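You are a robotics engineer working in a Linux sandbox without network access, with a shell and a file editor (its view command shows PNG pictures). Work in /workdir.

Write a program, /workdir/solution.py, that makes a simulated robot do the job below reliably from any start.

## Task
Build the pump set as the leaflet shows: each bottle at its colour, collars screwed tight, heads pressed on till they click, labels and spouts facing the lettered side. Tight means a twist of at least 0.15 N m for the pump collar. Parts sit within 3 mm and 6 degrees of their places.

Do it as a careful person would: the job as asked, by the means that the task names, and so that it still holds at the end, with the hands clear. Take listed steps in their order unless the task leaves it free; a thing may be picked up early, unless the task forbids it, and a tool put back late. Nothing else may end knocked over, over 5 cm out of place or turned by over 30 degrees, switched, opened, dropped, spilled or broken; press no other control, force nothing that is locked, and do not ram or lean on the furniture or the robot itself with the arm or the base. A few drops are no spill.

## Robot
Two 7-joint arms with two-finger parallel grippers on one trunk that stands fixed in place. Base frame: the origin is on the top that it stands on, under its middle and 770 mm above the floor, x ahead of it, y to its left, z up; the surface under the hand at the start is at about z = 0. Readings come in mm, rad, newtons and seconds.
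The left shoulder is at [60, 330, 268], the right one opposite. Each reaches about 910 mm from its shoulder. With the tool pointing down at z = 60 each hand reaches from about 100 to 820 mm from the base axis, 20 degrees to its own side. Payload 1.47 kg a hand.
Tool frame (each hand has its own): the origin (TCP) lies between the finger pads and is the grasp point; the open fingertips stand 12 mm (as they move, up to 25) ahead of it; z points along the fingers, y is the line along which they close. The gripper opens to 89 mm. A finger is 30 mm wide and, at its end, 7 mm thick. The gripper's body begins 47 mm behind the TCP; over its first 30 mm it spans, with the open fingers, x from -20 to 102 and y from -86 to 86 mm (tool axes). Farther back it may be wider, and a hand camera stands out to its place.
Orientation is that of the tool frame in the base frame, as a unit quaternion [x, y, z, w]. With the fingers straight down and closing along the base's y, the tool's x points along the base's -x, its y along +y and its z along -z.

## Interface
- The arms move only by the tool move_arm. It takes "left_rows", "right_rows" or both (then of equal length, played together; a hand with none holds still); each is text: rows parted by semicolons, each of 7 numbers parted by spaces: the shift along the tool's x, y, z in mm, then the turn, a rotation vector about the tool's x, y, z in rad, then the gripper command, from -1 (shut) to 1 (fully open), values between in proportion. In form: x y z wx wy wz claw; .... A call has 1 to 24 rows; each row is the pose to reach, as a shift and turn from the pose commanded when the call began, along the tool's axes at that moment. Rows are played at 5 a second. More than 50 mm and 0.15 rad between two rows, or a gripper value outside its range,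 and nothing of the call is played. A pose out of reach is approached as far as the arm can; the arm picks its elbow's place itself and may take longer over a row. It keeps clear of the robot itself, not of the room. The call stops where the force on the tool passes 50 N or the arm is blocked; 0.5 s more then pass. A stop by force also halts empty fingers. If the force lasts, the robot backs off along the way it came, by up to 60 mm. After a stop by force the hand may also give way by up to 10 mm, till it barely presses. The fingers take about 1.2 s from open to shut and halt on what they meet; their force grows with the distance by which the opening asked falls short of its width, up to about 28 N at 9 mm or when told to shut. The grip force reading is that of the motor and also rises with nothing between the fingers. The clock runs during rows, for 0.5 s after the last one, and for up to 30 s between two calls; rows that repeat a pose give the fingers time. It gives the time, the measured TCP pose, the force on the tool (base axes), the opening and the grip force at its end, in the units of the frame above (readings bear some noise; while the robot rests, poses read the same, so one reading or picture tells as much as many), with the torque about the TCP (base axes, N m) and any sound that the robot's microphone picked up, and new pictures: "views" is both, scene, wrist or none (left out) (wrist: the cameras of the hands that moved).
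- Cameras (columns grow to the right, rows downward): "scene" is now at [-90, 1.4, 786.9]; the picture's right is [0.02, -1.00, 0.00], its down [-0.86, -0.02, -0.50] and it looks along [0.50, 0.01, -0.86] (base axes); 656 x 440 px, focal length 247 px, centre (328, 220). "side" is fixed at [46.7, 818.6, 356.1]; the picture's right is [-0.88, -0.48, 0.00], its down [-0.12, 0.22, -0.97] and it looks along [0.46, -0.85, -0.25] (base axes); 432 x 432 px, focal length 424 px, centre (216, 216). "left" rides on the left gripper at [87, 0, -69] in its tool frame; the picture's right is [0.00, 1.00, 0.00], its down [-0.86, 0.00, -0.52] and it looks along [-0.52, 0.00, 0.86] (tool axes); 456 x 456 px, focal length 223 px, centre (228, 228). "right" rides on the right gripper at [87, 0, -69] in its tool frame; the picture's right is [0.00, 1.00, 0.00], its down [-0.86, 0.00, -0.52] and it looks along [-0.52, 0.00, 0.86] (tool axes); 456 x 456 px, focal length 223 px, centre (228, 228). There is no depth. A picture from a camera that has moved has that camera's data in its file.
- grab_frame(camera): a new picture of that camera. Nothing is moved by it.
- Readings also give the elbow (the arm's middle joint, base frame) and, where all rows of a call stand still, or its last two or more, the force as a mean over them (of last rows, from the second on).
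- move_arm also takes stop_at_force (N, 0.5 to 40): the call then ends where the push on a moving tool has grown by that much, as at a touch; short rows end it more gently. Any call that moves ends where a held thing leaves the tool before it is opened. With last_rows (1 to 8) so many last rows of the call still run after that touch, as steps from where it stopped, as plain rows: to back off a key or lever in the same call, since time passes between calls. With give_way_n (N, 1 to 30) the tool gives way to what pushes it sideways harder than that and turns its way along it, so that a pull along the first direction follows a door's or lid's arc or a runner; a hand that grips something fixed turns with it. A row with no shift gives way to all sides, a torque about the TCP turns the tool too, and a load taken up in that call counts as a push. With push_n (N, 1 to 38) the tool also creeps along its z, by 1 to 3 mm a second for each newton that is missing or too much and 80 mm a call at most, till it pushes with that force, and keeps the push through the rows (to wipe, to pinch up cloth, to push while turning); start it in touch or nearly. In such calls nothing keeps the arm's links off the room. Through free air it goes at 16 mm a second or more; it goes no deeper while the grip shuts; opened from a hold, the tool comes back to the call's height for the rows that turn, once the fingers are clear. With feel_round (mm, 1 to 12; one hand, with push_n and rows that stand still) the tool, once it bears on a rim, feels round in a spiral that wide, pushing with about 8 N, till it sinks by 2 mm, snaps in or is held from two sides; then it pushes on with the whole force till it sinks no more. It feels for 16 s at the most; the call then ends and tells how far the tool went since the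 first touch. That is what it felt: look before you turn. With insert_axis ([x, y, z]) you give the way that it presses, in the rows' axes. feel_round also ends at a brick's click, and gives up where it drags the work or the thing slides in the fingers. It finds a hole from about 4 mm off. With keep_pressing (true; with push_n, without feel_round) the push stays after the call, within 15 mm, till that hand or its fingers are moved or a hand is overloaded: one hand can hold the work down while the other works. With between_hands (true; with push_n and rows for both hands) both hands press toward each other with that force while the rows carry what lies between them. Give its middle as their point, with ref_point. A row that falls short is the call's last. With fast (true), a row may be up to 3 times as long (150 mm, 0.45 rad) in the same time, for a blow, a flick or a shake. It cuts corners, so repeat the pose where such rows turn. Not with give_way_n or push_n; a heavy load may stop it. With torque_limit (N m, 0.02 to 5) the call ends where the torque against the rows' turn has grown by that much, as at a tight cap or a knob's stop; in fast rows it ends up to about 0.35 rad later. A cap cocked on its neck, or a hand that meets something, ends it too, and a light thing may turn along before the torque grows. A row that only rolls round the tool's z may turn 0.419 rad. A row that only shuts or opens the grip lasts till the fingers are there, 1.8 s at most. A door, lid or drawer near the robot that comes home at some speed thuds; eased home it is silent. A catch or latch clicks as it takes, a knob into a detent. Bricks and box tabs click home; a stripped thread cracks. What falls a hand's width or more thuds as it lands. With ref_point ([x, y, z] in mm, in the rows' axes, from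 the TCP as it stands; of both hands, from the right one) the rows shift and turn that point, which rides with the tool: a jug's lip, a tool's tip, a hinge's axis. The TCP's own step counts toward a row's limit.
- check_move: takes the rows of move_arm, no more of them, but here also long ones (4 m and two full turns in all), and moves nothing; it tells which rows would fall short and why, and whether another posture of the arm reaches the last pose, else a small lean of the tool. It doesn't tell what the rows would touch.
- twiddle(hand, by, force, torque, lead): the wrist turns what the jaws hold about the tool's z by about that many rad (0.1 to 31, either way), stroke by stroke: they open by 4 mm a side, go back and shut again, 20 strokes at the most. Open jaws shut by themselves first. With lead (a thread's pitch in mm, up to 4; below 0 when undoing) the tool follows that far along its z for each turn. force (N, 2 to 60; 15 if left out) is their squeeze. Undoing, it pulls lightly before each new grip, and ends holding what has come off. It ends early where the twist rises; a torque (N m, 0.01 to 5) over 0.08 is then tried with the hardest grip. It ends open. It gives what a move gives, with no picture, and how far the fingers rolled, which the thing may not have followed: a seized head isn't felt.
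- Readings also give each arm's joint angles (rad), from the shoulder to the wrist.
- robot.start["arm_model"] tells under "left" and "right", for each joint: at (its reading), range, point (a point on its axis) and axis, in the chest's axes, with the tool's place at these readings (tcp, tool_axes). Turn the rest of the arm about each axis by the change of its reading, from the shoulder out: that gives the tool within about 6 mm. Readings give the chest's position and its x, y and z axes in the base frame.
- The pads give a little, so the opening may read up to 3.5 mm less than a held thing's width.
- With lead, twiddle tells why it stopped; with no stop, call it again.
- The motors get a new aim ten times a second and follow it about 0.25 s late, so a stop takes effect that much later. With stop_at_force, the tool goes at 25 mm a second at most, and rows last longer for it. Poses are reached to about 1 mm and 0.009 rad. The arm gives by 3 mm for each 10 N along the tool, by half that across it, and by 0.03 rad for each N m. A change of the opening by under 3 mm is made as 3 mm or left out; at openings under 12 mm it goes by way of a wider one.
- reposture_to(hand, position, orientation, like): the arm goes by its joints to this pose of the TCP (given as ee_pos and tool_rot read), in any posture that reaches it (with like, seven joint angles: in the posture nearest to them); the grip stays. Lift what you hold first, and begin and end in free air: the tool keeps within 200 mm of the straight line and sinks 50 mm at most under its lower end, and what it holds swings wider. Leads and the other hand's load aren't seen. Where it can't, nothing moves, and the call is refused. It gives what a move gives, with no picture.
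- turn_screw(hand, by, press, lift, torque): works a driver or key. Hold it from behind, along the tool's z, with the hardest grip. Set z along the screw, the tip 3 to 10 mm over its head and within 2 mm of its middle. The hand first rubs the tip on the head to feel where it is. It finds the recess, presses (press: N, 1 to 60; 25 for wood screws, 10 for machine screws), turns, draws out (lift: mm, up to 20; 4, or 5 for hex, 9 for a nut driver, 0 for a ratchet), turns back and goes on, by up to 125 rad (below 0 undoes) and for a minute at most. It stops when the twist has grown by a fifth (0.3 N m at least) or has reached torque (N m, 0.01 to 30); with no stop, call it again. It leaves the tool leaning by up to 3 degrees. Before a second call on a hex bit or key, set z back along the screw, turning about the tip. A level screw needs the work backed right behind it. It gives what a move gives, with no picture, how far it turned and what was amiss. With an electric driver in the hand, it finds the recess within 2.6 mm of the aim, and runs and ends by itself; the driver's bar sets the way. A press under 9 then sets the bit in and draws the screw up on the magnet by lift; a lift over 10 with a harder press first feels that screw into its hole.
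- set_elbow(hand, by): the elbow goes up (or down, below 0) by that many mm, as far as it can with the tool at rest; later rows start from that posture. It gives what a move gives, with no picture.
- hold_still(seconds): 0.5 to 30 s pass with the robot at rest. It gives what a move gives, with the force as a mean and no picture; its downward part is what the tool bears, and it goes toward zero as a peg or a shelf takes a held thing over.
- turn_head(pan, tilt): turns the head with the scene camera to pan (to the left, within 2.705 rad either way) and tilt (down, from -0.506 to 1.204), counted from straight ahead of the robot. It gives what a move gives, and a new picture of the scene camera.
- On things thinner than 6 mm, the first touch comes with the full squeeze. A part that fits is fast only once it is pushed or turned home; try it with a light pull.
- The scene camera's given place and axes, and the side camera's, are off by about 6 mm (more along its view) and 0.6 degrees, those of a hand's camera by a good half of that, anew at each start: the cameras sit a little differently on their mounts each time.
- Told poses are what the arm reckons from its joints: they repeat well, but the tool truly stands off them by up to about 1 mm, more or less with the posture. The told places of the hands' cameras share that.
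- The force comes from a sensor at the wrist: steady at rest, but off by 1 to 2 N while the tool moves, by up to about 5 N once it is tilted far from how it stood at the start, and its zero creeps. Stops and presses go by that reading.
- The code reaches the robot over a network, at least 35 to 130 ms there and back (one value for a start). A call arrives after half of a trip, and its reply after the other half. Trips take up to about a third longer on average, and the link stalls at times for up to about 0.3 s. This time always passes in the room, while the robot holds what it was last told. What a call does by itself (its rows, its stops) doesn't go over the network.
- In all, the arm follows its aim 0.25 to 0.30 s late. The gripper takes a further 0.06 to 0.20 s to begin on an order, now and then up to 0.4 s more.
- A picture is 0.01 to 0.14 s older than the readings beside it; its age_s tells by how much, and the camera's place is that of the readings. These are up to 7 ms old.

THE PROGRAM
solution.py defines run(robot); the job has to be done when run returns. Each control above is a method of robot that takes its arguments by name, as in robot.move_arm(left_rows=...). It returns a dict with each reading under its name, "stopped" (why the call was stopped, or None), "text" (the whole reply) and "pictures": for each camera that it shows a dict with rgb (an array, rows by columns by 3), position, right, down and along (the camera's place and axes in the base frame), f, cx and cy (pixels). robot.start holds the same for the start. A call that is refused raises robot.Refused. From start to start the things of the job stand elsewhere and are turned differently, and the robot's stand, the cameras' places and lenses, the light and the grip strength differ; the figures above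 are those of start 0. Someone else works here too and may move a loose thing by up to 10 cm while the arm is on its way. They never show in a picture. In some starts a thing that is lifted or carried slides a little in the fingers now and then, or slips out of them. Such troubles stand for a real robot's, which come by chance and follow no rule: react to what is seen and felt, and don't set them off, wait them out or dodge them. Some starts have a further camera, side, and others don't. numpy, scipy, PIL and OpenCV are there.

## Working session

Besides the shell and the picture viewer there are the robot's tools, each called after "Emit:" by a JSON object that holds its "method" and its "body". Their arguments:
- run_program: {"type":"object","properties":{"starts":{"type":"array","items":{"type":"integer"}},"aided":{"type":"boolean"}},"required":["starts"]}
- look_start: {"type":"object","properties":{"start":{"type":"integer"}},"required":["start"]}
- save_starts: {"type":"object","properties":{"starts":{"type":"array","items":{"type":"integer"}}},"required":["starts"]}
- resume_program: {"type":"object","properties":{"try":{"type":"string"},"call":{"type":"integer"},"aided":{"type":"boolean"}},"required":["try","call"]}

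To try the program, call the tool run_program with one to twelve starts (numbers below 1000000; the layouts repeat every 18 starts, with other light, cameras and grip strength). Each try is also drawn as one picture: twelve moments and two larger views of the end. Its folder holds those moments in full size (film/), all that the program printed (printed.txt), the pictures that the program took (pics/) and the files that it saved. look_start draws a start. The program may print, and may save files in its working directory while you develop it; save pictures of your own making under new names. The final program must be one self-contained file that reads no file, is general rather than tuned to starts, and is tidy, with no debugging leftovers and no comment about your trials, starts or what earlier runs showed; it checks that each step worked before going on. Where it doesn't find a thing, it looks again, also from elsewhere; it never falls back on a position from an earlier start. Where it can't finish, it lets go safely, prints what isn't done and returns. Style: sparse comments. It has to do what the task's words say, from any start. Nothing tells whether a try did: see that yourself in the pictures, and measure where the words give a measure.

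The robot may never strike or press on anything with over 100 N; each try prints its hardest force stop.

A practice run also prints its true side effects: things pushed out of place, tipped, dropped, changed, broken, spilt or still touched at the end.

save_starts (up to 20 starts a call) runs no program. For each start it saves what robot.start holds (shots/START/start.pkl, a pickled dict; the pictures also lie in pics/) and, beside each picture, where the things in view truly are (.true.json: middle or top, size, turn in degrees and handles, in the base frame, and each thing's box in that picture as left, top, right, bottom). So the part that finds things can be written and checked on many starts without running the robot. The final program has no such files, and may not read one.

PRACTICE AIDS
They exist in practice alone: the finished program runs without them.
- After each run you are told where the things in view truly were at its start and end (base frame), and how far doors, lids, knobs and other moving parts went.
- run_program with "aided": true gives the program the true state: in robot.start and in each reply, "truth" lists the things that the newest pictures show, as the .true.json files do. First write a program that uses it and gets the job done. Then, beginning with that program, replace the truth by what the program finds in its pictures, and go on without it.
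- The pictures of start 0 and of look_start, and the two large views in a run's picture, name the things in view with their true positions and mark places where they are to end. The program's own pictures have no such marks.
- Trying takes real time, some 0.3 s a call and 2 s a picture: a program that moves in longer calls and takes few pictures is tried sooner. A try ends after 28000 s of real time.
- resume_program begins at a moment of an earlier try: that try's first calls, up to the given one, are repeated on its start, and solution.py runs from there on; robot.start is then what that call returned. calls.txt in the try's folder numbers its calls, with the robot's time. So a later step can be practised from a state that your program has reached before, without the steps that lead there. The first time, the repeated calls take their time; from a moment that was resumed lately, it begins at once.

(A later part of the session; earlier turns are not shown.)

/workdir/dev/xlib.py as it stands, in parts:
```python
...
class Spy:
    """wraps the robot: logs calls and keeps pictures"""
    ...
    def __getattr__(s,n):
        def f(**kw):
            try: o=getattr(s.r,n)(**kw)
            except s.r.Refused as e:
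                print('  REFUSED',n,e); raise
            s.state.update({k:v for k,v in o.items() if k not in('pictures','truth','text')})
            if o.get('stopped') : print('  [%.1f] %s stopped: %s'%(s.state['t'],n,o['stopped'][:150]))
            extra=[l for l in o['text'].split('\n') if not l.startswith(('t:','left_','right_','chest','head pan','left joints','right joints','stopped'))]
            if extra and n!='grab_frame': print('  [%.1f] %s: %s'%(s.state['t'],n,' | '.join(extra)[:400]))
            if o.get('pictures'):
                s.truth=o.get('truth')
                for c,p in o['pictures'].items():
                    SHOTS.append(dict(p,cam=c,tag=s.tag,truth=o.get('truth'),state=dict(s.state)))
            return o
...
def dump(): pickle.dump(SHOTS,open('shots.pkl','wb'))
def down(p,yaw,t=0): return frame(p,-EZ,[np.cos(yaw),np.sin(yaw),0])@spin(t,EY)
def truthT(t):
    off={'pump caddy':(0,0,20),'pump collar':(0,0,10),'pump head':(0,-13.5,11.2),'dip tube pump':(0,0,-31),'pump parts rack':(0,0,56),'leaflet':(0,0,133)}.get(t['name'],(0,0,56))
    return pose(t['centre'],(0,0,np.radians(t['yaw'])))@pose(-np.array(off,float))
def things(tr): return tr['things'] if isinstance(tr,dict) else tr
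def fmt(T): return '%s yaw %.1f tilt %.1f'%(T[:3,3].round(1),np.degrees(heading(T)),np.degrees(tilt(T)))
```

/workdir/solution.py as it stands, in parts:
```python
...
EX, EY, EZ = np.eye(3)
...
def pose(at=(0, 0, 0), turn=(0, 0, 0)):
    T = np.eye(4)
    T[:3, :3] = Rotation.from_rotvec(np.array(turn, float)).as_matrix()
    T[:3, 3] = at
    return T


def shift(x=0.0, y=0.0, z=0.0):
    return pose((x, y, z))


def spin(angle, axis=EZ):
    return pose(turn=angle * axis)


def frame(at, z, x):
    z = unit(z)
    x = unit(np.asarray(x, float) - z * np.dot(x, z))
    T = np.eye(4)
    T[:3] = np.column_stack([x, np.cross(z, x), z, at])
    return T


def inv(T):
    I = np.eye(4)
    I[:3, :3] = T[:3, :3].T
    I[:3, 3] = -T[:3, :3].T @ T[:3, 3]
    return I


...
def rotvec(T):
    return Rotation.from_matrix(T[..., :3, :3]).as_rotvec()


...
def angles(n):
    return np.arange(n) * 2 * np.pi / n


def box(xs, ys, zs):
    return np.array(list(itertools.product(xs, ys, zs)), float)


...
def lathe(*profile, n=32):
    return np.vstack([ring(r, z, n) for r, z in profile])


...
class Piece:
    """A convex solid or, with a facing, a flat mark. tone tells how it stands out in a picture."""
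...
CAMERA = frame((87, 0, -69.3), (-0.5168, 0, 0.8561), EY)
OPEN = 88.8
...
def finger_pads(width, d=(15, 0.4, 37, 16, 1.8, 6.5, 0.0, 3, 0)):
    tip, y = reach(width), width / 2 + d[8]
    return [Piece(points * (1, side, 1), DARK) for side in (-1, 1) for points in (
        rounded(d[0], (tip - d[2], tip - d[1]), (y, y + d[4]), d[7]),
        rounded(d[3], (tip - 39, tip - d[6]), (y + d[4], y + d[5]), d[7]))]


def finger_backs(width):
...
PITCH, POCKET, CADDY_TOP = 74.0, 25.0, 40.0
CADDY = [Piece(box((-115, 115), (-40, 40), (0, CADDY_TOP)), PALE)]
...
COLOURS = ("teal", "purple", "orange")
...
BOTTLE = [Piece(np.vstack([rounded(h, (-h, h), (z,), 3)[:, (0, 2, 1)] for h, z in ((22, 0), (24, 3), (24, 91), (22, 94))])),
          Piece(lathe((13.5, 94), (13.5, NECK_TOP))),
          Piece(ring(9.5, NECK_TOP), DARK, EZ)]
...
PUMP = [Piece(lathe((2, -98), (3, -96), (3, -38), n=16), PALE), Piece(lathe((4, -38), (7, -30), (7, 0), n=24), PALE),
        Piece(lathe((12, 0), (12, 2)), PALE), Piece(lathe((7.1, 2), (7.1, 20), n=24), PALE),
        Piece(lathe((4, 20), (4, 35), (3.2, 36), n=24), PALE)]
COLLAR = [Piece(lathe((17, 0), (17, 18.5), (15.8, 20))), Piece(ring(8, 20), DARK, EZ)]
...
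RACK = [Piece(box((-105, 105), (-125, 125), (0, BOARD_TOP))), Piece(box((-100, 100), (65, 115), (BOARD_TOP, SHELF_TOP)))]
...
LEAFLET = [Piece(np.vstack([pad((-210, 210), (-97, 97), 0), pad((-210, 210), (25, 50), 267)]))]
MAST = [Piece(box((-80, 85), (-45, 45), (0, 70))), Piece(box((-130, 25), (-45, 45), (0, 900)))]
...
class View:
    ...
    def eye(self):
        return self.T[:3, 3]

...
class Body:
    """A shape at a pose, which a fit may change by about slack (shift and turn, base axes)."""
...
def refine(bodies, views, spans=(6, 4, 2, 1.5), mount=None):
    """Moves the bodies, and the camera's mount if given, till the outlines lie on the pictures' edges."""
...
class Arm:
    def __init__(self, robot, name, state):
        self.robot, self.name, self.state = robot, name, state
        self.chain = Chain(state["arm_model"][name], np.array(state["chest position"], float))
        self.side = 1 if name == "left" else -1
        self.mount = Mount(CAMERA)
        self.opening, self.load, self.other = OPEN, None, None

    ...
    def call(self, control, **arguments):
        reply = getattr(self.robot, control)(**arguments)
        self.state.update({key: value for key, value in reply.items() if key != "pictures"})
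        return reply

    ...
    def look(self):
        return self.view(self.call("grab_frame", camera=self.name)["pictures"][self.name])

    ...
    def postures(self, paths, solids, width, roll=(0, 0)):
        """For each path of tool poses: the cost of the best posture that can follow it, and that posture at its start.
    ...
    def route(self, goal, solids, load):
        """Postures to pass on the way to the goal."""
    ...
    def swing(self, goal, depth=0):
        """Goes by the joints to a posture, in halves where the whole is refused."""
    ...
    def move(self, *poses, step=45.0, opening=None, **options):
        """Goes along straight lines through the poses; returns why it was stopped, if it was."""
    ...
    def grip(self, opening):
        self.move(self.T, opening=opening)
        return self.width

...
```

View /workdir/dev/a.png

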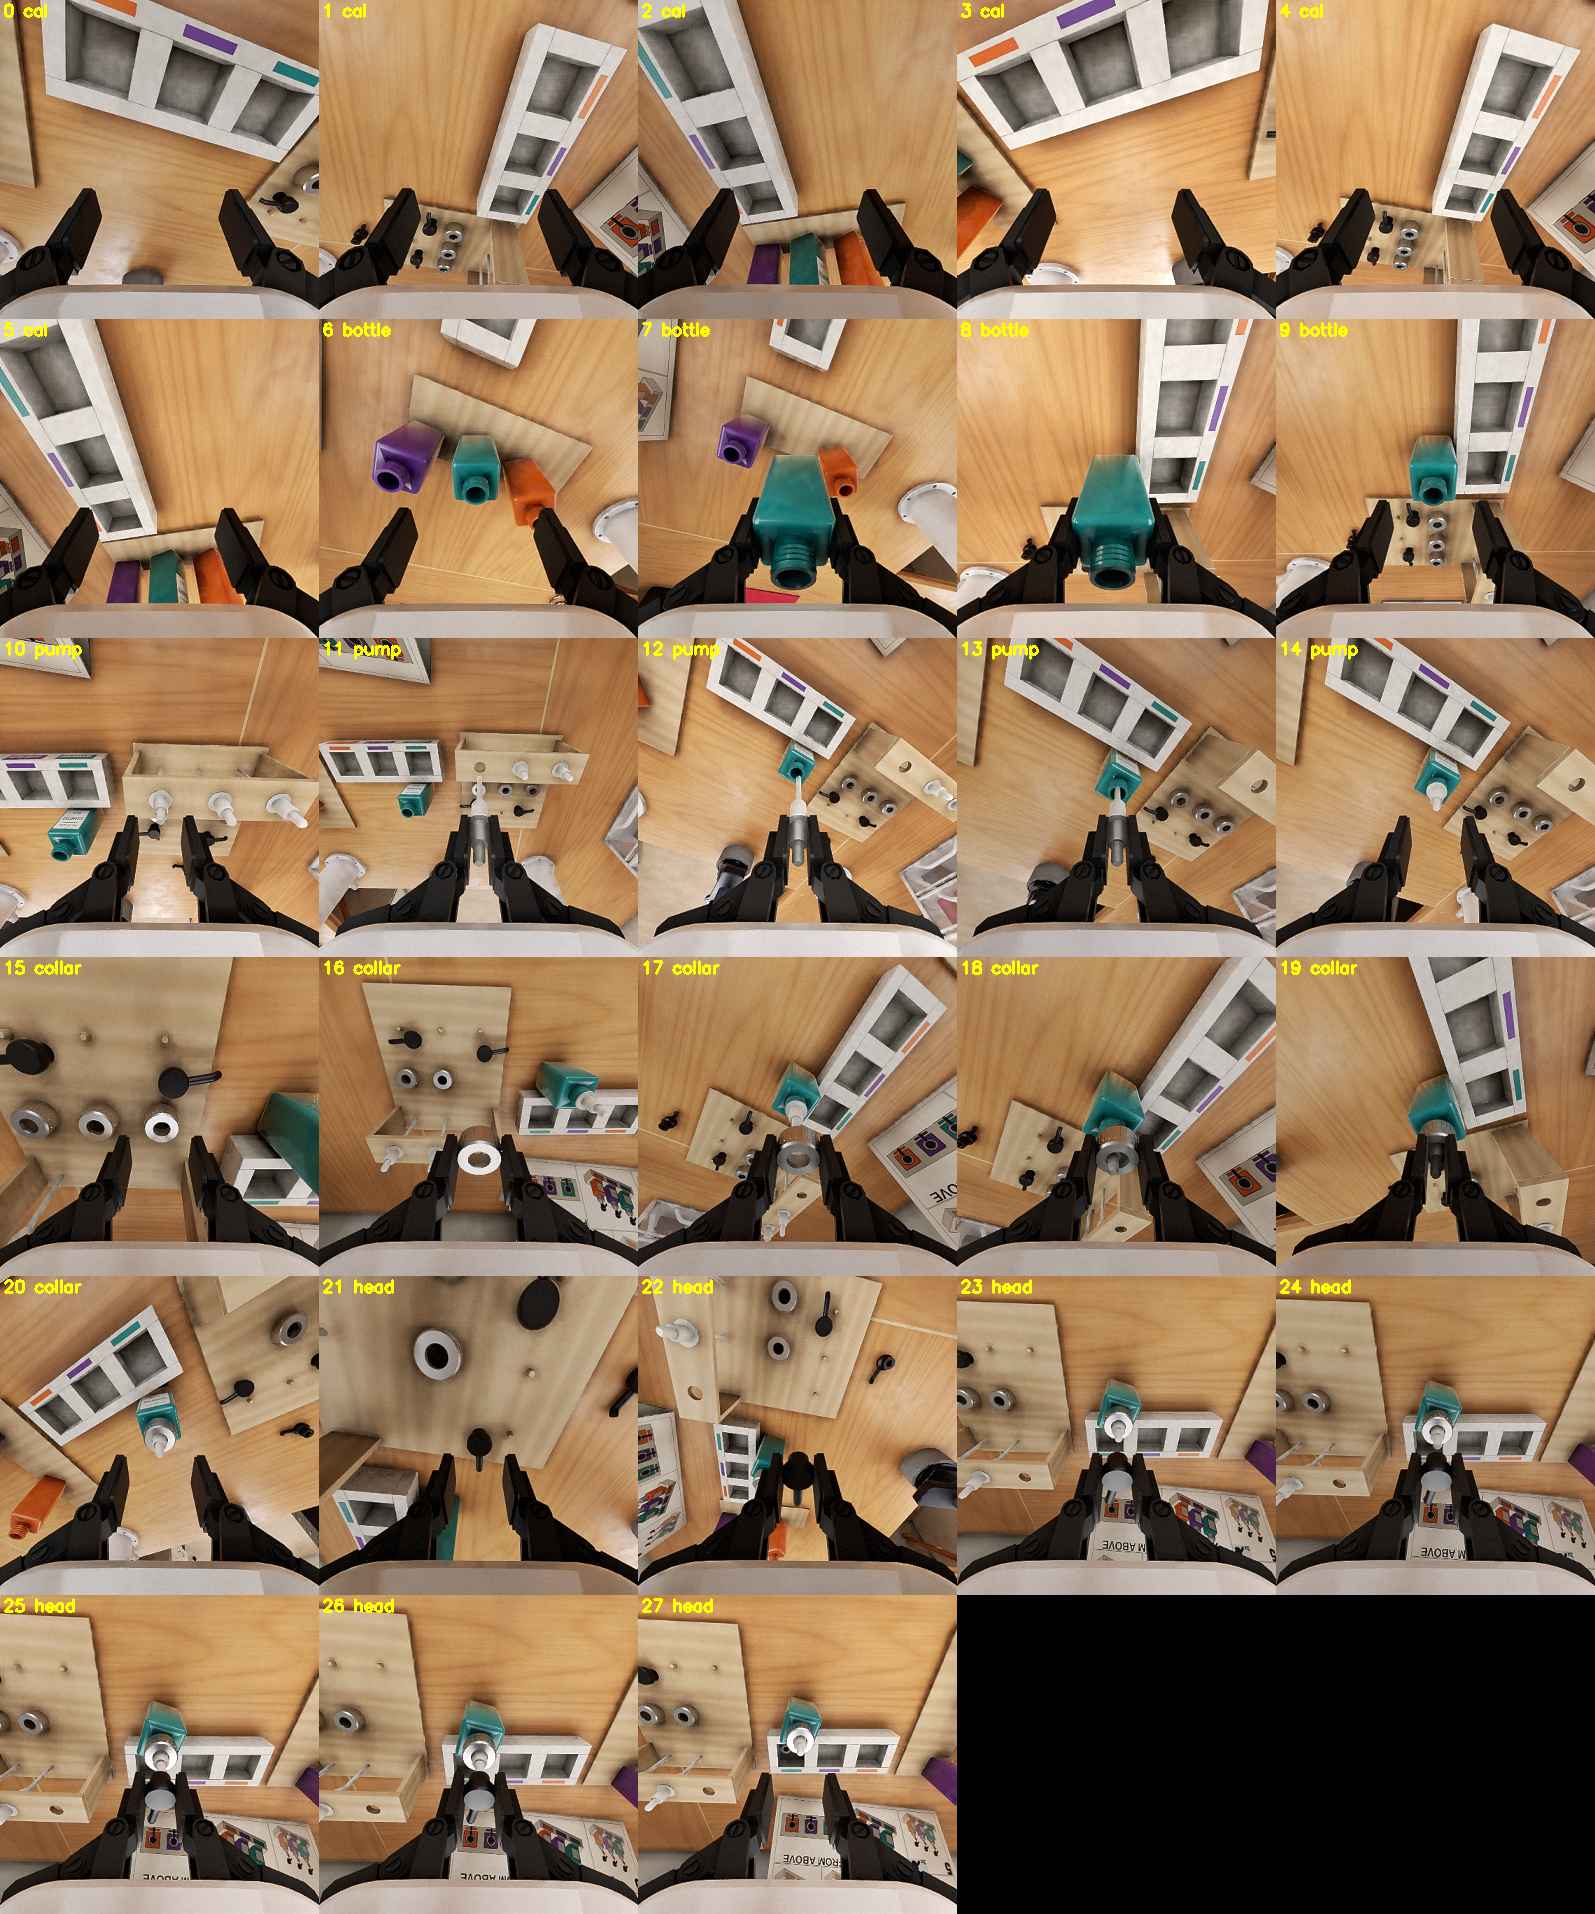

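```bash
cd /workdir; python3 - <<'E'
import pickle
st=pickle.load(open('shots/1/start.pkl','rb'))
s=open('dev/xlib.py').read()
s+='\nARM_MODEL=%r\n'%({k:{a:(b.tolist() if hasattr(b,'tolist') else b) for a,b in v.items()} if isinstance(v,dict) else v for k,v in st['arm_model'].items()},)
s=s.replace("print('  [%.1f] %s: %s'%(s.state['t'],n,' | '.join(extra)[:400]))","print('  [%.1f] %s: %s'%(s.state['t'],n,' | '.join(extra)[:300]))")
s+='''
class Lab:
    def __init__(s,robot):
        s.robot=robot; s.st=st=dict(robot.start); st.setdefault('arm_model',ARM_MODEL); st.setdefault('chest position',[0,0,268])
        s.L,s.R=Arm(robot,'left',st),Arm(robot,'right',st); s.L.other,s.R.other=s.R,s.L
        s.tr={}; s.solids=[(MAST,np.eye(4)),(LEAFLET,pose((700,153,0),(0,0,np.radians(-97)))),([Piece(box((100,600),(-900,-480),(0,400)))],np.eye(4))]
    def get(s,n,tr=None): return [truthT(t) for t in things(tr or s.robot.truth) if t['name']==n]
    def goto(s,arm,paths,w,roll=(0,0),extra=()):
        c,q=arm.postures(paths,s.solids,w,roll); k=c.argmin(); assert np.isfinite(c[k]),'no posture'
        for x in arm.route(q[k],s.solids+list(extra),None): arm.swing(x)
        return paths[k]
    def home(s,arm): s.goto(arm,[[down((300,340*arm.side,330),a)]*2 for a in angles(12)],OPEN)
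    def show(s,arm,tag): print(' ',tag,fmt(arm.T@spin(np.pi,EY)),'F',arm.force,'M',s.st[arm.name+'_moment'],'w',arm.width,'t',s.st['t'])
    def tshow(s,*names):
        for t in things(s.robot.truth):
            if any(n in t['name'] for n in names): print('   truth',t['name'],t['centre'],t['yaw'],t['tilt'])
'''
open('dev/xlib.py','w').write(s)
E
cat > dev/e5.py <<'E'
def main(robot):
    lab=Lab(robot); L,R,goto,show,tshow=lab.L,lab.R,lab.goto,lab.show,lab.tshow
    tr=robot.start['truth']
    caddy=lab.get('pump caddy',tr)[0]; rack=lab.get('pump parts rack',tr)[0]
    lab.solids+=[(RACK,rack)]
    bottles={c:lab.get(c+' pump bottle',tr)[0] for c in COLOURS}; pumps=lab.get('dip tube pump',tr)
    ex=lambda:[(BOTTLE,T) for T in bottles.values()]
    seen={}; lab.home(L)
    goto(R,[[down(caddy[:3,3]+(0,0,150),b)]*2 for b in angles(12)],OPEN); R.call('hold_still',seconds=2); R.look(); caddy=lab.get('pump caddy')[0]
    for arm in (R,L):
        vs=[]
        for a,z in ((0,130),(2.1,130),(4.2,130)):
            robot.tag='cal'
            goto(arm,[[down(caddy[:3,3]+(0,0,z)-20*np.array([np.cos(b),np.sin(b),0]),b)]*2 for b in (a-.3,a,a+.3)],OPEN,extra=ex()); vs.append(arm.look())
        caddy=lab.get('pump caddy')[0]
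        fing=Body(finger_pads(OPEN),np.eye(4),[0]*6,held='fingers',screens=[(finger_backs(OPEN),np.eye(4))])
        refine([fing],vs,(10,8,6,4,2),arm.mount)
        cb=Body(CADDY,caddy,(20,20,.7,.001,.001,.1)); refine([cb,fing],vs,(6,4,2,1.5,1.5),arm.mount)
        m=inv(CAMERA)@arm.mount.T; print(arm.name,'mount',m[:3,3].round(2).tolist(),rotvec(m).round(5).tolist(),'caddy',fmt(cb.T),cb.support,fing.support); tshow('caddy')
        seen[arm.name]=cb.T
        if arm is R: lab.home(R)
    robot.tag='bottle'
    for k,c in enumerate(COLOURS):
        B=bottles[c]
        G=[frame((0,0,90),-EZ,s*EX) for s in(1,-1)]
        L.opening=OPEN
        path=goto(L,[[shift(z=70)@B@g,B@g] for g in G],70,extra=ex()); g=inv(B)@path[1]
        v=L.look(); b=Body(BOTTLE,lab.get(c+' pump bottle')[0],(5,5,1,.01,.01,.1)); refine([b],[v]); print('bottle',fmt(b.T),b.support); B=b.T
        L.move(B@g,opening=66); L.grip(0); show(L,'grip'); L.move(shift(z=130)@B@g); 
        v=L.look(); tshow(c); show(L,'up')
        del bottles[c]
        P=seen['left']@shift(PITCH*(k-1))
        goto(L,[[P@shift(z=130)@g,P@shift(z=5)@g]],48,extra=ex())
        L.move(P@shift(z=48)@g); L.move(P@shift(z=46)@g); show(L,'over'); L.look(); tshow(c,'caddy')
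        L.move(P@shift(z=-4)@g,step=5,stop_at_force=5); show(L,'in'); print('bottom',(L.T@inv(g))[:3,3])
        L.grip(62); L.move(shift(z=70)@L.T); v=L.look(); tshow(c,'caddy')
        b=Body(BOTTLE,P@shift(z=5),(5,5,3,.01,.01,.1),screens=[(CADDY[:1],seen['left'])]); refine([b],[v]); print('bottle',fmt(b.T),b.support)
        bottles[c]=b.T
    lab.home(L)
    robot.tag='pump'
    for k,U in enumerate(pumps):
        path=goto(R,[[down(U[:3,3]+(0,0,70),a),down(U[:3,3]+(0,0,29),a)] for a in (0,np.pi)],30,extra=ex())
        R.grip(34); v=R.look(); b=Body(PUMP[2:],U,(5,5,.5,.005,.005,0)); refine([b],[v]); print('pump',fmt(b.T),b.support)
        T=path[1].copy(); T[:2,3]=b.T[:2,3]; R.move(T); R.grip(0); show(R,'grip'); g=inv(b.T)@R.T; R.move(shift(z=135)@R.T); R.look(); show(R,'up')
        P=seen['right']@shift(PITCH*(k-1)); N=P[:3,3]
        path=goto(R,[[down(N+(0,0,265),a),down(N+(0,0,146),a)] for a in angles(12)],14,extra=ex())
        v=R.look()
        R.move(shift(z=-60)@path[0],step=10,stop_at_force=4); show(R,'half')
        R.move(shift(z=-10)@path[1],step=5,stop_at_force=4); show(R,'in'); R.grip(40); R.move(shift(z=30)@R.T); R.look(); tshow('dip',COLOURS[k],'caddy')
        R.move(shift(z=40)@R.T)
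    R.look()
E
cat src/*.py dev/xlib.py dev/e5.py > solution.py
```

```text
(no output)
```

Emit:
{"method": "run_program", "body": {"starts": [1], "aided": true}}

```text
start 1: the program crashed; ended at 0 s after 0 calls; force stops 0; side effects: none; picture: runs/010_start1/film.png
truly, at the start (base frame, mm): pump caddy middle [378.0, 75.0, 20.0], turned 88.0 degrees; teal pump bottle middle [406.0, 288.0, 64.0], turned -70.0 degrees; dip tube pump middle [465.0, -132.0, 81.0], turned -91.0 degrees; purple pump bottle middle [482.0, 300.0, 64.0], turned 176.0 degrees; dip tube pump middle [463.0, -194.0, 81.0], turned -91.0 degrees; orange pump bottle middle [329.0, 300.0, 64.0], turned -148.0 degrees; dip tube pump middle [462.0, -256.0, 81.0], turned -91.0 degrees; pump collar middle [380.0, -131.0, 18.0], turned -91.0 degrees; pump head middle [334.0, -108.0, 19.0], turned -171.0 degrees; pump collar middle [378.0, -193.0, 18.0], turned -91.0 degrees; pump head middle [202.0, -188.0, 11.0], turned -18.0 degrees; pump collar middle [377.0, -255.0, 18.0], turned -91.0 degrees; pump head middle [317.0, -245.0, 19.0], turned 5.0 degrees; pump parts rack middle [373.0, -192.0, 56.0], turned -91.0 degrees; bottle board middle [375.0, 272.0, 4.0], turned -90.0 degrees; hair roller middle [350.0, -554.0, 133.0], turned 180.0 degrees
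truly, at the end (base frame, mm): pump caddy middle [378.0, 75.0, 20.0], turned 88.0 degrees; teal pump bottle middle [406.0, 288.0, 64.0], turned -70.0 degrees; dip tube pump middle [465.0, -132.0, 81.0], turned -91.0 degrees; purple pump bottle middle [482.0, 300.0, 64.0], turned 176.0 degrees; dip tube pump middle [463.0, -194.0, 81.0], turned -91.0 degrees; orange pump bottle middle [329.0, 300.0, 64.0], turned -148.0 degrees; dip tube pump middle [462.0, -256.0, 81.0], turned -91.0 degrees; pump collar middle [380.0, -131.0, 18.0], turned -91.0 degrees; pump head middle [334.0, -108.0, 19.0], turned -171.0 degrees; pump collar middle [378.0, -193.0, 18.0], turned -91.0 degrees; pump head middle [202.0, -188.0, 11.0], turned -18.0 degrees; pump collar middle [377.0, -255.0, 18.0], turned -91.0 degrees; pump head middle [317.0, -245.0, 19.0], turned 5.0 degrees; pump parts rack middle [373.0, -192.0, 56.0], turned -91.0 degrees; bottle board middle [375.0, 272.0, 4.0], turned -90.0 degrees; hair roller middle [350.0, -554.0, 133.0], turned 180.0 degrees
Traceback (most recent call last):
KeyError: 'run'
```

```bash
cd /workdir; d=$(ls -d runs/* | tail -1); cut -c1-200 $d/printed.txt; tail -3 $d/calls.txt
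```

```text
Traceback (most recent call last):
KeyError: 'run'tail: cannot open 'runs/010_start1/calls.txt' for reading: No such file or directory
```

```bash
cd /workdir; tail -c 2500 dev/xlib.py; grep -n "def run" solution.py dev/*.py
```

```text
 3.10669], [-3.05433, 3.05433]], 'point': [[60.0, 330.0, 0.0], [60.0, 330.0, 0.0], [8.3, 422.0, 273.4], [47.4, 391.7, 291.0], [316.1, 169.4, 332.1], [316.1, 169.4, 332.1], [373.3, 119.3, 235.1]], 'axis': [[0.0, 0.0, -1.0], [0.8718, 0.4899, 0.0], [0.1764, -0.3139, -0.9329], [0.6438, 0.7538, -0.1319], [-0.7474, 0.6563, 0.103], [0.6599, 0.7514, 0.0004], [-0.0003, -0.0003, 1.0]], 'slides': [False, False, False, False, False, False, False], 'tcp': [373.3, 119.3, 85.3], 'tool_axes': [[-1.0, -0.0003, -0.0003], [-0.0003, 1.0, 0.0003], [0.0003, 0.0003, -1.0]]}, 'right': {'at': [1.36799, -0.62291, -0.80512, 2.17643, -0.43895, 1.44025, -2.41327], 'range': [[-3.05433, 3.05433], [-2.02458, 2.05949], [-3.05433, 3.05433], [-0.05236, 3.15905], [-3.05433, 3.05433], [-1.65806, 3.10669], [-3.05433, 3.05433]], 'point': [[60.0, -330.0, 0.0], [60.0, -330.0, 0.0], [25.6, -497.4, 238.0], [68.6, -476.1, 259.2], [350.9, -268.8, 284.3], [350.9, -268.8, 284.3], [407.8, -218.3, 187.3]], 'axis': [[0.0, 0.0, 1.0], [-0.9795, 0.2015, 0.0], [-0.1175, -0.5714, 0.8122], [-0.5608, 0.7132, 0.4206], [0.7407, 0.6592, -0.1301], [-0.6649, 0.7469, -0.0008], [0.0007, -0.0005, -1.0]], 'slides': [False, False, False, False, False, False, False], 'tcp': [407.9, -218.4, 37.5], 'tool_axes': [[-1.0, 0.0009, -0.0007], [0.0009, 1.0, -0.0005], [0.0007, -0.0005, -1.0]]}}

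class Lab:
    def __init__(s,robot):
        s.robot=robot; s.st=st=dict(robot.start); st.setdefault('arm_model',ARM_MODEL); st.setdefault('chest position',[0,0,268])
        s.L,s.R=Arm(robot,'left',st),Arm(robot,'right',st); s.L.other,s.R.other=s.R,s.L
        s.tr={}; s.solids=[(MAST,np.eye(4)),(LEAFLET,pose((700,153,0),(0,0,np.radians(-97)))),([Piece(box((100,600),(-900,-480),(0,400)))],np.eye(4))]
    def get(s,n,tr=None): return [truthT(t) for t in things(tr or s.robot.truth) if t['name']==n]
    def goto(s,arm,paths,w,roll=(0,0),extra=()):
        c,q=arm.postures(paths,s.solids,w,roll); k=c.argmin(); assert np.isfinite(c[k]),'no posture'
        for x in arm.route(q[k],s.solids+list(extra),None): arm.swing(x)
        return paths[k]
    def home(s,arm): s.goto(arm,[[down((300,340*arm.side,330),a)]*2 for a in angles(12)],OPEN)
    def show(s,arm,tag): print(' ',tag,fmt(arm.T@spin(np.pi,EY)),'F',arm.force,'M',s.st[arm.name+'_moment'],'w',arm.width,'t',s.st['t'])
    def tshow(s,*names):
        for t in things(s.robot.truth):
            if any(n in t['name'] for n in names): print('   truth',t['name'],t['centre'],t['yaw'],t['tilt'])
dev/e1.py:1:def run(robot):
dev/e2.py:2:def run(robot):
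dev/e3.py:2:def run(robot):
dev/e4.py:1:def run(robot):
```

```bash
cd /workdir; cat >> dev/xlib.py <<'E'

def run(robot):
    robot=Spy(robot)
    try: main(robot)
    finally: dump()
E
cat src/*.py dev/xlib.py dev/e5.py > solution.py; python3 -c "import runpy; print('run' in runpy.run_path('solution.py'))"
```

```text
True
```

Emit:
{"method": "run_program", "body": {"starts": [1], "aided": true}}

```text
start 1: the program ran to its end; ended at 148 s after 108 calls; force stops 0; side effects: none; picture: runs/011_start1/film.png
truly, at the start (base frame, mm): pump caddy middle [378.0, 75.0, 20.0], turned 88.0 degrees; teal pump bottle middle [406.0, 288.0, 64.0], turned -70.0 degrees; dip tube pump middle [465.0, -132.0, 81.0], turned -91.0 degrees; purple pump bottle middle [482.0, 300.0, 64.0], turned 176.0 degrees; dip tube pump middle [463.0, -194.0, 81.0], turned -91.0 degrees; orange pump bottle middle [329.0, 300.0, 64.0], turned -148.0 degrees; dip tube pump middle [462.0, -256.0, 81.0], turned -91.0 degrees; pump collar middle [380.0, -131.0, 18.0], turned -91.0 degrees; pump head middle [334.0, -108.0, 19.0], turned -171.0 degrees; pump collar middle [378.0, -193.0, 18.0], turned -91.0 degrees; pump head middle [202.0, -188.0, 11.0], turned -18.0 degrees; pump collar middle [377.0, -255.0, 18.0], turned -91.0 degrees; pump head middle [317.0, -245.0, 19.0], turned 5.0 degrees; pump parts rack middle [373.0, -192.0, 56.0], turned -91.0 degrees; bottle board middle [375.0, 272.0, 4.0], turned -90.0 degrees; hair roller middle [350.0, -554.0, 133.0], turned 180.0 degrees
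truly, at the end (base frame, mm): pump caddy middle [378.0, 75.0, 20.0], turned 88.0 degrees; teal pump bottle middle [376.0, 1.0, 68.0], turned 88.0 degrees; dip tube pump middle [376.0, 2.0, 93.0], turned -61.0 degrees; purple pump bottle middle [378.0, 75.0, 68.0], turned 89.0 degrees; dip tube pump middle [378.0, 75.0, 93.0], turned -61.0 degrees; orange pump bottle middle [380.0, 149.0, 68.0], turned 88.0 degrees; dip tube pump middle [379.0, 148.0, 93.0], turned -62.0 degrees; pump collar middle [379.0, -131.0, 18.0], turned -91.0 degrees; pump head middle [334.0, -108.0, 19.0], turned -171.0 degrees; pump collar middle [378.0, -193.0, 18.0], turned -91.0 degrees; pump head middle [202.0, -188.0, 11.0], turned -18.0 degrees; pump collar middle [376.0, -255.0, 18.0], turned -91.0 degrees; pump head middle [317.0, -245.0, 19.0], turned 5.0 degrees; bottle board middle [375.0, 272.0, 4.0], turned -90.0 degrees; leaflet middle [700.0, 153.0, 133.0], turned -97.0 degrees; pump parts rack middle [373.0, -192.0, 56.0], turned -91.0 degrees
0.11, 0.0, 0.0] w 14.3 t 98.3
  half [374.5   1.8 203.8] yaw -149.9 tilt 0.0 F [-0.3 -0.2  0.3] M [0.04, -0.05, -0.01] w 14.3 t 104.2
  [107.3] move_arm stopped: stopped in row 12 (right hand): the force on the tool changed by as much as was asked; the commanded pose now lies on the row's line, as far along as 
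  in [375.    1.8 153.2] yaw -149.9 tilt 0.2 F [-0.6 -0.3  0.6] M [0.04, -0.08, 0.0] w 14.3 t 107.3
   truth pump caddy [378.0, 75.0, 20.0] 88.0 0
   truth teal pump bottle [376.0, 1.0, 68.0] 88.0 0
   truth dip tube pump [376.0, 2.0, 93.0] -61.0 0
   truth dip tube pump [463.0, -194.0, 81.0] -91.0 0
   truth dip tube pump [462.0, -256.0, 81.0] -91.0 0
pump [ 463.3 -193.8  111.9] yaw -91.0 tilt 0.0 0.8596491228070176
  grip [ 463.  -194.4  141.5] yaw -180.0 tilt 0.2 F [-0.5 -0.3  0.4] M [0.05, -0.08, -0.01] w 14.3 t 116.7
  up [ 462.9 -194.1  275.5] yaw -180.0 tilt 0.2 F [-0.1 -0.6 -0.3] M [0.07, -0.01, -0.02] w 14.3 t 117.9
  half [375.9  75.8 204.5] yaw -149.7 tilt 0.2 F [ 0.  -0.1  0.4] M [0.02, -0.02, -0.01] w 14.3 t 124.0
  [127.0] move_arm stopped: stopped in row 12 (right hand): the force on the tool changed by as much as was asked; the commanded pose now lies on the row's line, as far along as 
  in [377.7  75.3 153.4] yaw -150.2 tilt 0.2 F [-0.3 -1.3  0.9] M [0.17, -0.04, -0.01] w 14.3 t 127.0
   truth pump caddy [378.0, 75.0, 20.0] 88.0 0
   truth dip tube pump [376.0, 2.0, 93.0] -61.0 0
   truth purple pump bottle [378.0, 75.0, 68.0] 89.0 0
   truth dip tube pump [378.0, 75.0, 93.0] -61.0 0
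   truth dip tube pump [462.0, -256.0, 81.0] -91.0 0
pump [ 462.1 -256.   111.9] yaw -91.0 tilt 0.0 0.7413793103448276
  grip [ 462.  -256.   140.8] yaw -179.9 tilt 0.4 F [-0.1 -0.2 -0.1] M [0.03, -0.03, 0.0] w 14.3 t 134.8
  up [ 461.8 -255.9  275.5] yaw -179.9 tilt 0.4 F [ 0.  -0.2  0.2] M [0.04, -0.01, 0.0] w 14.3 t 136.0
  half [378.3 150.7 204.1] yaw -150.1 tilt 0.3 F [-0.1 -0.2  0.1] M [0.03, -0.03, -0.01] w 14.3 t 142.5
  [145.5] move_arm stopped: stopped in row 13 (right hand): the force on the tool changed by as much as was asked; the commanded pose now lies on the row's line, as far along as 
  in [379.4 149.1 152.6] yaw -150.1 tilt 0.4 F [ 0.3 -0.2  0.7] M [0.04, 0.0, -0.01] w 14.3 t 145.5
   truth pump caddy [378.0, 75.0, 20.0] 88.0 0
   truth dip tube pump [376.0, 2.0, 93.0] -61.0 0
   truth dip tube pump [378.0, 75.0, 93.0] -61.0 0
   truth orange pump bottle [380.0, 149.0, 68.0] 88.0 0
   truth dip tube pump [379.0, 148.0, 93.0] -62.0 0
```

```bash
cd /workdir; d=$(ls -d runs/* | tail -1); cut -c1-200 $d/printed.txt; tail -3 $d/calls.txt
```

```text
right mount [-0.32, 1.63, 1.59] [0.01048, -0.00291, -0.00556] caddy [377.1  75.1  -1. ] yaw 88.4 tilt 0.0 0.9875536480686695 0.790650406504065
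   truth pump caddy [378.0, 75.0, 20.0] 88.0 0
left mount [0.93, -0.11, 0.92] [-0.00401, 0.00695, -0.00573] caddy [378.   75.2  -1.3] yaw 88.6 tilt 0.0 0.9820205479452054 0.7737373737373737
   truth pump caddy [378.0, 75.0, 20.0] 88.0 0
bottle [405.8 288.7   6.6] yaw -70.0 tilt 0.1 0.7105263157894737
  grip [405.6 287.9  96.2] yaw 109.8 tilt 0.3 F [0.1 0.  0.2] M [0.02, 0.02, 0.0] w 48.1 t 39.7
   truth teal pump bottle [405.0, 289.0, 194.0] -70.0 0
  up [405.5 288.9 226.8] yaw 110.4 tilt 0.3 F [ 0.1  0.1 -0.9] M [-0.01, 0.02, -0.01] w 48.1 t 41.0
  over [376.6   0.9 134.1] yaw -91.6 tilt 0.5 F [-0.1 -0.1 -0.8] M [0.03, -0.01, -0.01] w 48.1 t 47.5
   truth pump caddy [378.0, 75.0, 20.0] 88.0 0
   truth teal pump bottle [376.0, 1.0, 102.0] 88.0 0
  [49.9] move_arm stopped: stopped in row 9 (left hand): the force on the tool changed by as much as was asked; the commanded pose now lies on the row's line, as far along as th
  in [376.8   1.  100.3] yaw -91.6 tilt 0.3 F [0.  0.1 0.5] M [0.06, 0.04, 0.0] w 48.1 t 49.9
bottom [377.18001686   0.86732713  10.30090009]
   truth pump caddy [378.0, 75.0, 20.0] 88.0 0
   truth teal pump bottle [376.0, 0.0, 68.0] 88.0 0
bottle [376.9  -0.    5. ] yaw 89.3 tilt 0.2 0.6033057851239669
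bottle [481.4 300.8   6.5] yaw 176.4 tilt 0.2 0.6078431372549019
  grip [481.9 301.   97.1] yaw 176.1 tilt 0.2 F [ 0.1 -0.1  0.3] M [0.03, 0.02, 0.0] w 48.1 t 59.6
   truth purple pump bottle [482.0, 300.0, 193.0] 177.0 0
  up [481.7 300.9 226. ] yaw 176.7 tilt 0.4 F [-0.1  0.  -0.8] M [0.0, 0.0, 0.0] w 48.1 t 60.8
  over [378.3  75.3 134.7] yaw 88.7 tilt 0.2 F [ 0.  -0.2 -0.8] M [0.03, -0.01, 0.0] w 48.1 t 64.5
   truth pump caddy [378.0, 75.0, 20.0] 88.0 0
   truth purple pump bottle [378.0, 74.0, 102.0] 89.0 0
  [66.7] move_arm stopped: stopped in row 8 (left hand): the force on the tool changed by as much as was asked; the commanded pose now lies on the row's line, as far along as th
  in [378.   76.  107.1] yaw 88.7 tilt 0.3 F [ 0.  -0.2  0.7] M [0.1, 0.08, 0.01] w 48.1 t 66.7
bottom [378.38040429  75.86839776  17.10090015]
   truth pump caddy [378.0, 75.0, 20.0] 88.0 0
   truth purple pump bottle [378.0, 75.0, 68.0] 89.0 0
bottle [377.9  74.2   7. ] yaw 88.4 tilt 0.1 0.5630252100840336
bottle [329.8 300.1   6.8] yaw -147.0 tilt 0.4 0.5197368421052632
  grip [328.7 300.   96.8] yaw 32.6 tilt 0.4 F [-0.1  0.   0. ] M [0.02, -0.02, 0.0] w 48.1 t 74.5
   truth orange pump bottle [330.0, 300.0, 194.0] -147.0 0
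  up [329.1 300.  226.7] yaw 33.2 tilt 0.5 F [ 0.1 -0.7 -0.4] M [0.12, 0.01, 0.01] w 48.1 t 75.7
  over [380.4 149.4 134.5] yaw -91.0 tilt 0.0 F [ 0.  -0.3 -0.7] M [0.04, -0.01, -0.01] w 48.1 t 83.4
   truth pump caddy [378.0, 75.0, 20.0] 88.0 0
   truth orange pump bottle [380.0, 149.0, 102.0] 89.0 0
  [85.7] move_arm stopped: stopped in row 9 (left hand): the force on the tool changed by as much as was asked; the commanded pose now lies on the row's line, as far along as th
  in [380.1 149.  101. ] yaw -91.5 tilt 0.1 F [ 0.1 -0.3  0.5] M [-0.02, -0.03, -0.01] w 48.1 t 85.7
bottom [380.22565747 148.87110208  11.00018003]
   truth pump caddy [378.0, 75.0, 20.0] 88.0 0
   truth orange pump bottle [380.0, 149.0, 68.0] 88.0 0
bottle [379.8 149.3   6.4] yaw 89.2 tilt 0.0 0.6341463414634146
pump [ 463.9 -132.2  112. ] yaw -91.0 tilt 0.0 0.7288135593220338
  grip [ 463.  -132.3  141. ] yaw 179.9 tilt 0.3 F [ 0.  -0.4  0.1] M [0.07, -0.01, 0.0] w 14.3 t 97.0
  up [ 463.5 -133.1  276.3] yaw 179.9 tilt 0.3 F [ 0.1 -0.7 -0.1] M [0.11, 0.0, 0.0] w 14.3 t 98.3
  half [374.5   1.8 203.8] yaw -149.9 tilt 0.0 F [-0.3 -0.2  0.3] M [0.04, -0.05, -0.01] w 14.3 t 104.2
  [107.3] move_arm stopped: stopped in row 12 (right hand): the force on the tool changed by as much as was asked; the commanded pose now lies on the row's line, as far along as 
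  in [375.    1.8 153.2] yaw -149.9 tilt 0.2 F [-0.6 -0.3  0.6] M [0.04, -0.08, 0.0] w 14.3 t 107.3
   truth pump caddy [378.0, 75.0, 20.0] 88.0 0
   truth teal pump bottle [376.0, 1.0, 68.0] 88.0 0
   truth dip tube pump [376.0, 2.0, 93.0] -61.0 0
   truth dip tube pump [463.0, -194.0, 81.0] -91.0 0
   truth dip tube pump [462.0, -256.0, 81.0] -91.0 0
pump [ 463.3 -193.8  111.9] yaw -91.0 tilt 0.0 0.8596491228070176
  grip [ 463.  -194.4  141.5] yaw -180.0 tilt 0.2 F [-0.5 -0.3  0.4] M [0.05, -0.08, -0.01] w 14.3 t 116.7
  up [ 462.9 -194.1  275.5] yaw -180.0 tilt 0.2 F [-0.1 -0.6 -0.3] M [0.07, -0.01, -0.02] w 14.3 t 117.9
  half [375.9  75.8 204.5] yaw -149.7 tilt 0.2 F [ 0.  -0.1  0.4] M [0.02, -0.02, -0.01] w 14.3 t 124.0
  [127.0] move_arm stopped: stopped in row 12 (right hand): the force on the tool changed by as much as was asked; the commanded pose now lies on the row's line, as far along as 
  in [377.7  75.3 153.4] yaw -150.2 tilt 0.2 F [-0.3 -1.3  0.9] M [0.17, -0.04, -0.01] w 14.3 t 127.0
   truth pump caddy [378.0, 75.0, 20.0] 88.0 0
   truth dip tube pump [376.0, 2.0, 93.0] -61.0 0
   truth purple pump bottle [378.0, 75.0, 68.0] 89.0 0
   truth dip tube pump [378.0, 75.0, 93.0] -61.0 0
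   truth dip tube pump [462.0, -256.0, 81.0] -91.0 0
pump [ 462.1 -256.   111.9] yaw -91.0 tilt 0.0 0.7413793103448276
  grip [ 462.  -256.   140.8] yaw -179.9 tilt 0.4 F [-0.1 -0.2 -0.1] M [0.03, -0.03, 0.0] w 14.3 t 134.8
  up [ 461.8 -255.9  275.5] yaw -179.9 tilt 0.4 F [ 0.  -0.2  0.2] M [0.04, -0.01, 0.0] w 14.3 t 136.0
  half [378.3 150.7 204.1] yaw -150.1 tilt 0.3 F [-0.1 -0.2  0.1] M [0.03, -0.03, -0.01] w 14.3 t 142.5
  [145.5] move_arm stopped: stopped in row 13 (right hand): the force on the tool changed by as much as was asked; the commanded pose now lies on the row's line, as far along as 
  in [379.4 149.1 152.6] yaw -150.1 tilt 0.4 F [ 0.3 -0.2  0.7] M [0.04, 0.0, -0.01] w 14.3 t 145.5
   truth pump caddy [378.0, 75.0, 20.0] 88.0 0
   truth dip tube pump [376.0, 2.0, 93.0] -61.0 0
   truth dip tube pump [378.0, 75.0, 93.0] -61.0 0
   truth orange pump bottle [380.0, 149.0, 68.0] 88.0 0
   truth dip tube pump [379.0, 148.0, 93.0] -62.0 0
106 147.6 s grab_frame
107 148.4 s move_arm
108 148.4 s grab_frame
```

```bash
cd /workdir; cat > dev/e6.py <<'E'
def main(robot):
    lab=Lab(robot); L,R,goto,show,tshow=lab.L,lab.R,lab.goto,lab.show,lab.tshow
    print(list(robot.start))
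    R.opening=40
    for k,v in dict(left_ee_pos=[300.1,339.9,329.4],left_tool_rot=[0.5,0.866,0,0],left_grip_width=62).items(): lab.st.setdefault(k,v)
    R.call('hold_still',seconds=.5)
    R.mount.T=CAMERA@pose([-0.32, 1.63, 1.59],[0.01048, -0.00291, -0.00556])
    caddy=pose((377.1,75.1,0),(0,0,np.radians(88.4))); rack=pose((373,-192,0),(0,0,np.radians(-91)))
    lab.solids+=[(RACK,rack),(CADDY,caddy)]+[(BOTTLE+[Piece(lathe((8,112),(8,150)))],caddy@shift(PITCH*k,0,12)) for k in(-1,0,1)]
    robot.tag='collar'
    for k,at in enumerate([(379.5,-131,8),(378,-193,8),(376.5,-255,8)]):
        C=pose(at)
        path=goto(R,[[down(C[:3,3]+(0,0,170),a),down(C[:3,3]+(0,0,29),a)] for a in (np.pi,)],50)
        R.move(shift(z=40)@path[1],opening=46); v=R.look(); b=Body(COLLAR,C,(5,5,.5,.005,.005,0)); refine([b],[v]); print('collar',fmt(b.T),b.support)
        T=path[1].copy(); T[:2,3]=b.T[:2,3]; R.move(T); R.grip(0); show(R,'grip'); R.move(shift(z=180)@R.T); R.look()
        N=(caddy@shift(PITCH*(k-1)))[:3,3]
        path=goto(R,[[down(N+(0,0,200),a),down(N+(0,0,135),a)] for a in angles(12)],34,(-1,1))
        R.look()
        R.move(path[1],step=4,stop_at_force=4); show(R,'on'); R.look(); tshow('collar')
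        if k==0:
            for i in range(3):
                o=R.call('twiddle',hand='right',by=15,torque=.2,lead=3); show(R,'tw'); print([l for l in o['text'].split('\n') if not l.startswith(('left','right_','chest'))])
                R.look(); tshow('collar','caddy','teal')
                if o['stopped']: break
        else:
            for i in range(6):
                o=R.call('hold_still',seconds=.5); allow=o['right joints allow a turn about the tool\'s z of']; print('allow',allow)
                n=int(min(allow[0]-.3,5.5)/.25)
                kw=dict(push_n=5) if k==1 else {}
                rows=[pose((0,0,0 if k==1 else (j+1)*.25*3/6.283),(0,0,0)) for j in range(n)]
                txt=';'.join('0 0 %.3f 0 0 %.3f -1'%(r[2,3],.25*(j+1)) for j,r in enumerate(rows))
                try: o=R.call('move_arm',right_rows=txt,torque_limit=.2,**kw)
                except robot.Refused: break
                show(R,'turned %d'%n); print([l for l in o['text'].split('\n') if not l.startswith(('left','right_','chest'))]); R.look(); tshow('collar','caddy',COLOURS[k])
                if o['stopped']: break
                R.grip(43)
                allow=o['right joints allow a turn about the tool\'s z of']; n=int(min(-allow[1]-.3,5.8)/.4)
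                R.call('move_arm',right_rows=';'.join('0 0 0 0 0 %.3f %.3f'%(-.4*(j+1),43/44.5-1) for j in range(n))); R.grip(0); show(R,'regrip')
        R.grip(46); R.move(shift(z=40)@R.T); R.look(); tshow('collar','caddy','bottle','dip'); R.move(shift(z=40)@R.T)
    R.look(); R.call('hold_still',seconds=.5)
E
cat src/*.py dev/xlib.py dev/e6.py > solution.py
```

```text
(no output)
```

Emit:
{"method": "resume_program", "body": {"try": "011_start1", "call": 107, "aided": true}}

```text
start 1: the program crashed; ended at 264 s after 35 calls; force stops 0; side effects: pump collar is still touched; picture: runs/012_start1/film.png
truly, at the start (base frame, mm): pump caddy middle [378.0, 75.0, 20.0], turned 88.0 degrees; teal pump bottle middle [406.0, 288.0, 64.0], turned -70.0 degrees; dip tube pump middle [465.0, -132.0, 81.0], turned -91.0 degrees; purple pump bottle middle [482.0, 300.0, 64.0], turned 176.0 degrees; dip tube pump middle [463.0, -194.0, 81.0], turned -91.0 degrees; orange pump bottle middle [329.0, 300.0, 64.0], turned -148.0 degrees; dip tube pump middle [462.0, -256.0, 81.0], turned -91.0 degrees; pump collar middle [380.0, -131.0, 18.0], turned -91.0 degrees; pump head middle [334.0, -108.0, 19.0], turned -171.0 degrees; pump collar middle [378.0, -193.0, 18.0], turned -91.0 degrees; pump head middle [202.0, -188.0, 11.0], turned -18.0 degrees; pump collar middle [377.0, -255.0, 18.0], turned -91.0 degrees; pump head middle [317.0, -245.0, 19.0], turned 5.0 degrees; pump parts rack middle [373.0, -192.0, 56.0], turned -91.0 degrees; bottle board middle [375.0, 272.0, 4.0], turned -90.0 degrees; hair roller middle [350.0, -554.0, 133.0], turned 180.0 degrees
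truly, at the end (base frame, mm): pump caddy middle [378.0, 75.0, 20.0], turned 88.0 degrees; teal pump bottle middle [376.0, 1.0, 68.0], turned 88.0 degrees; dip tube pump middle [376.0, 1.0, 93.0], turned -64.0 degrees; purple pump bottle middle [378.0, 75.0, 68.0], turned 89.0 degrees; dip tube pump middle [378.0, 75.0, 93.0], turned -61.0 degrees; orange pump bottle middle [380.0, 149.0, 68.0], turned 88.0 degrees; dip tube pump middle [379.0, 148.0, 93.0], turned -62.0 degrees; pump collar middle [376.0, 1.0, 120.0], turned -24.0 degrees; pump head middle [334.0, -108.0, 19.0], turned -171.0 degrees; pump collar middle [378.0, 75.0, 126.0], turned -157.0 degrees; pump head middle [202.0, -188.0, 11.0], turned -18.0 degrees; pump collar middle [376.0, -255.0, 18.0], turned -91.0 degrees; pump head middle [317.0, -245.0, 19.0], turned 5.0 degrees; bottle board middle [375.0, 272.0, 4.0], turned -90.0 degrees; pump parts rack middle [373.0, -192.0, 56.0], turned -91.0 degrees; leaflet middle [700.0, 153.0, 133.0], turned -97.0 degrees
truth pump collar [376.0, -255.0, 18.0] -91.0 0
  [245.1] twiddle stopped: the twist at the wrist rose to the torque asked for
  [245.1] twiddle: fingers rolled: 1.937 | strokes: 3
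  tw [375.9   1.5 147.4] yaw -76.0 tilt 0.5 F [-0.3 -0.1  0.3] M [0.01, -0.05, -0.01] w 50.8 t 245.1
['t: 245.1', 'head pan, tilt: [0.105, 1.047]', 'fingers rolled: 1.937', 'strokes: 3', 'stopped: the twist at the wrist rose to the torque asked for']
   truth pump caddy [378.0, 75.0, 20.0] 88.0 0
   truth teal pump bottle [376.0, 1.0, 68.0] 88.0 0
   truth pump collar [376.0, 1.0, 120.0] -24.0 0
   truth pump collar [378.0, -193.0, 18.0] -91.0 0
   truth pump collar [376.0, -255.0, 18.0] -91.0 0
   truth pump caddy [378.0, 75.0, 20.0] 88.0 0
   truth teal pump bottle [376.0, 1.0, 68.0] 88.0 0
   truth dip tube pump [376.0, 1.0, 93.0] -64.0 0
   truth purple pump bottle [378.0, 75.0, 68.0] 89.0 0
   truth dip tube pump [378.0, 75.0, 93.0] -61.0 0
   truth orange pump bottle [380.0, 149.0, 68.0] 88.0 0
   truth dip tube pump [379.0, 148.0, 93.0] -62.0 0
   truth pump collar [376.0, 1.0, 120.0] -24.0 0
   truth pump collar [378.0, -193.0, 18.0] -91.0 0
   truth pump collar [376.0, -255.0, 18.0] -91.0 0
   truth bottle board [375.0, 272.0, 4.0] -90.0 0
collar [ 377.5 -192.4    7.8] yaw -0.0 tilt 0.0 0.7938144329896907
  grip [ 377.9 -192.3   36.8] yaw 0.2 tilt 0.0 F [-0.3 -0.2  0.7] M [0.03, -0.06, -0.01] w 34.0 t 253.9
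  [262.8] move_arm stopped: stopped in row 16 (right hand): the force on the tool changed by as much as was asked; the commanded pose now lies on the row's line, as far along as 
  on [377.6  75.  144.6] yaw -60.2 tilt 0.0 F [-0.4  0.   1.4] M [0.02, -0.1, -0.01] w 33.5 t 262.8
   truth pump collar [376.0, 1.0, 120.0] -24.0 0
   truth pump collar [378.0, 75.0, 126.0] -157.0 0
   truth pump collar [376.0, -255.0, 18.0] -91.0 0
Traceback (most recent call last):
  File "solution.py", line 724, in run
    try: main(robot)
         ~~~~^^^^^^^
  File "solution.py", line 752, in main
    o=R.call('hold_still',seconds=.5); allow=o['right joints allow a turn about the tool\'s z of']; print('allow',allow)
                                             ~^^^^^^^^^^^^^^^^^^^^^^^^^^^^^^^^^^^^^^^^^^^^^^^^^^^^
KeyError: "right joints allow a turn about the tool's z of"
```

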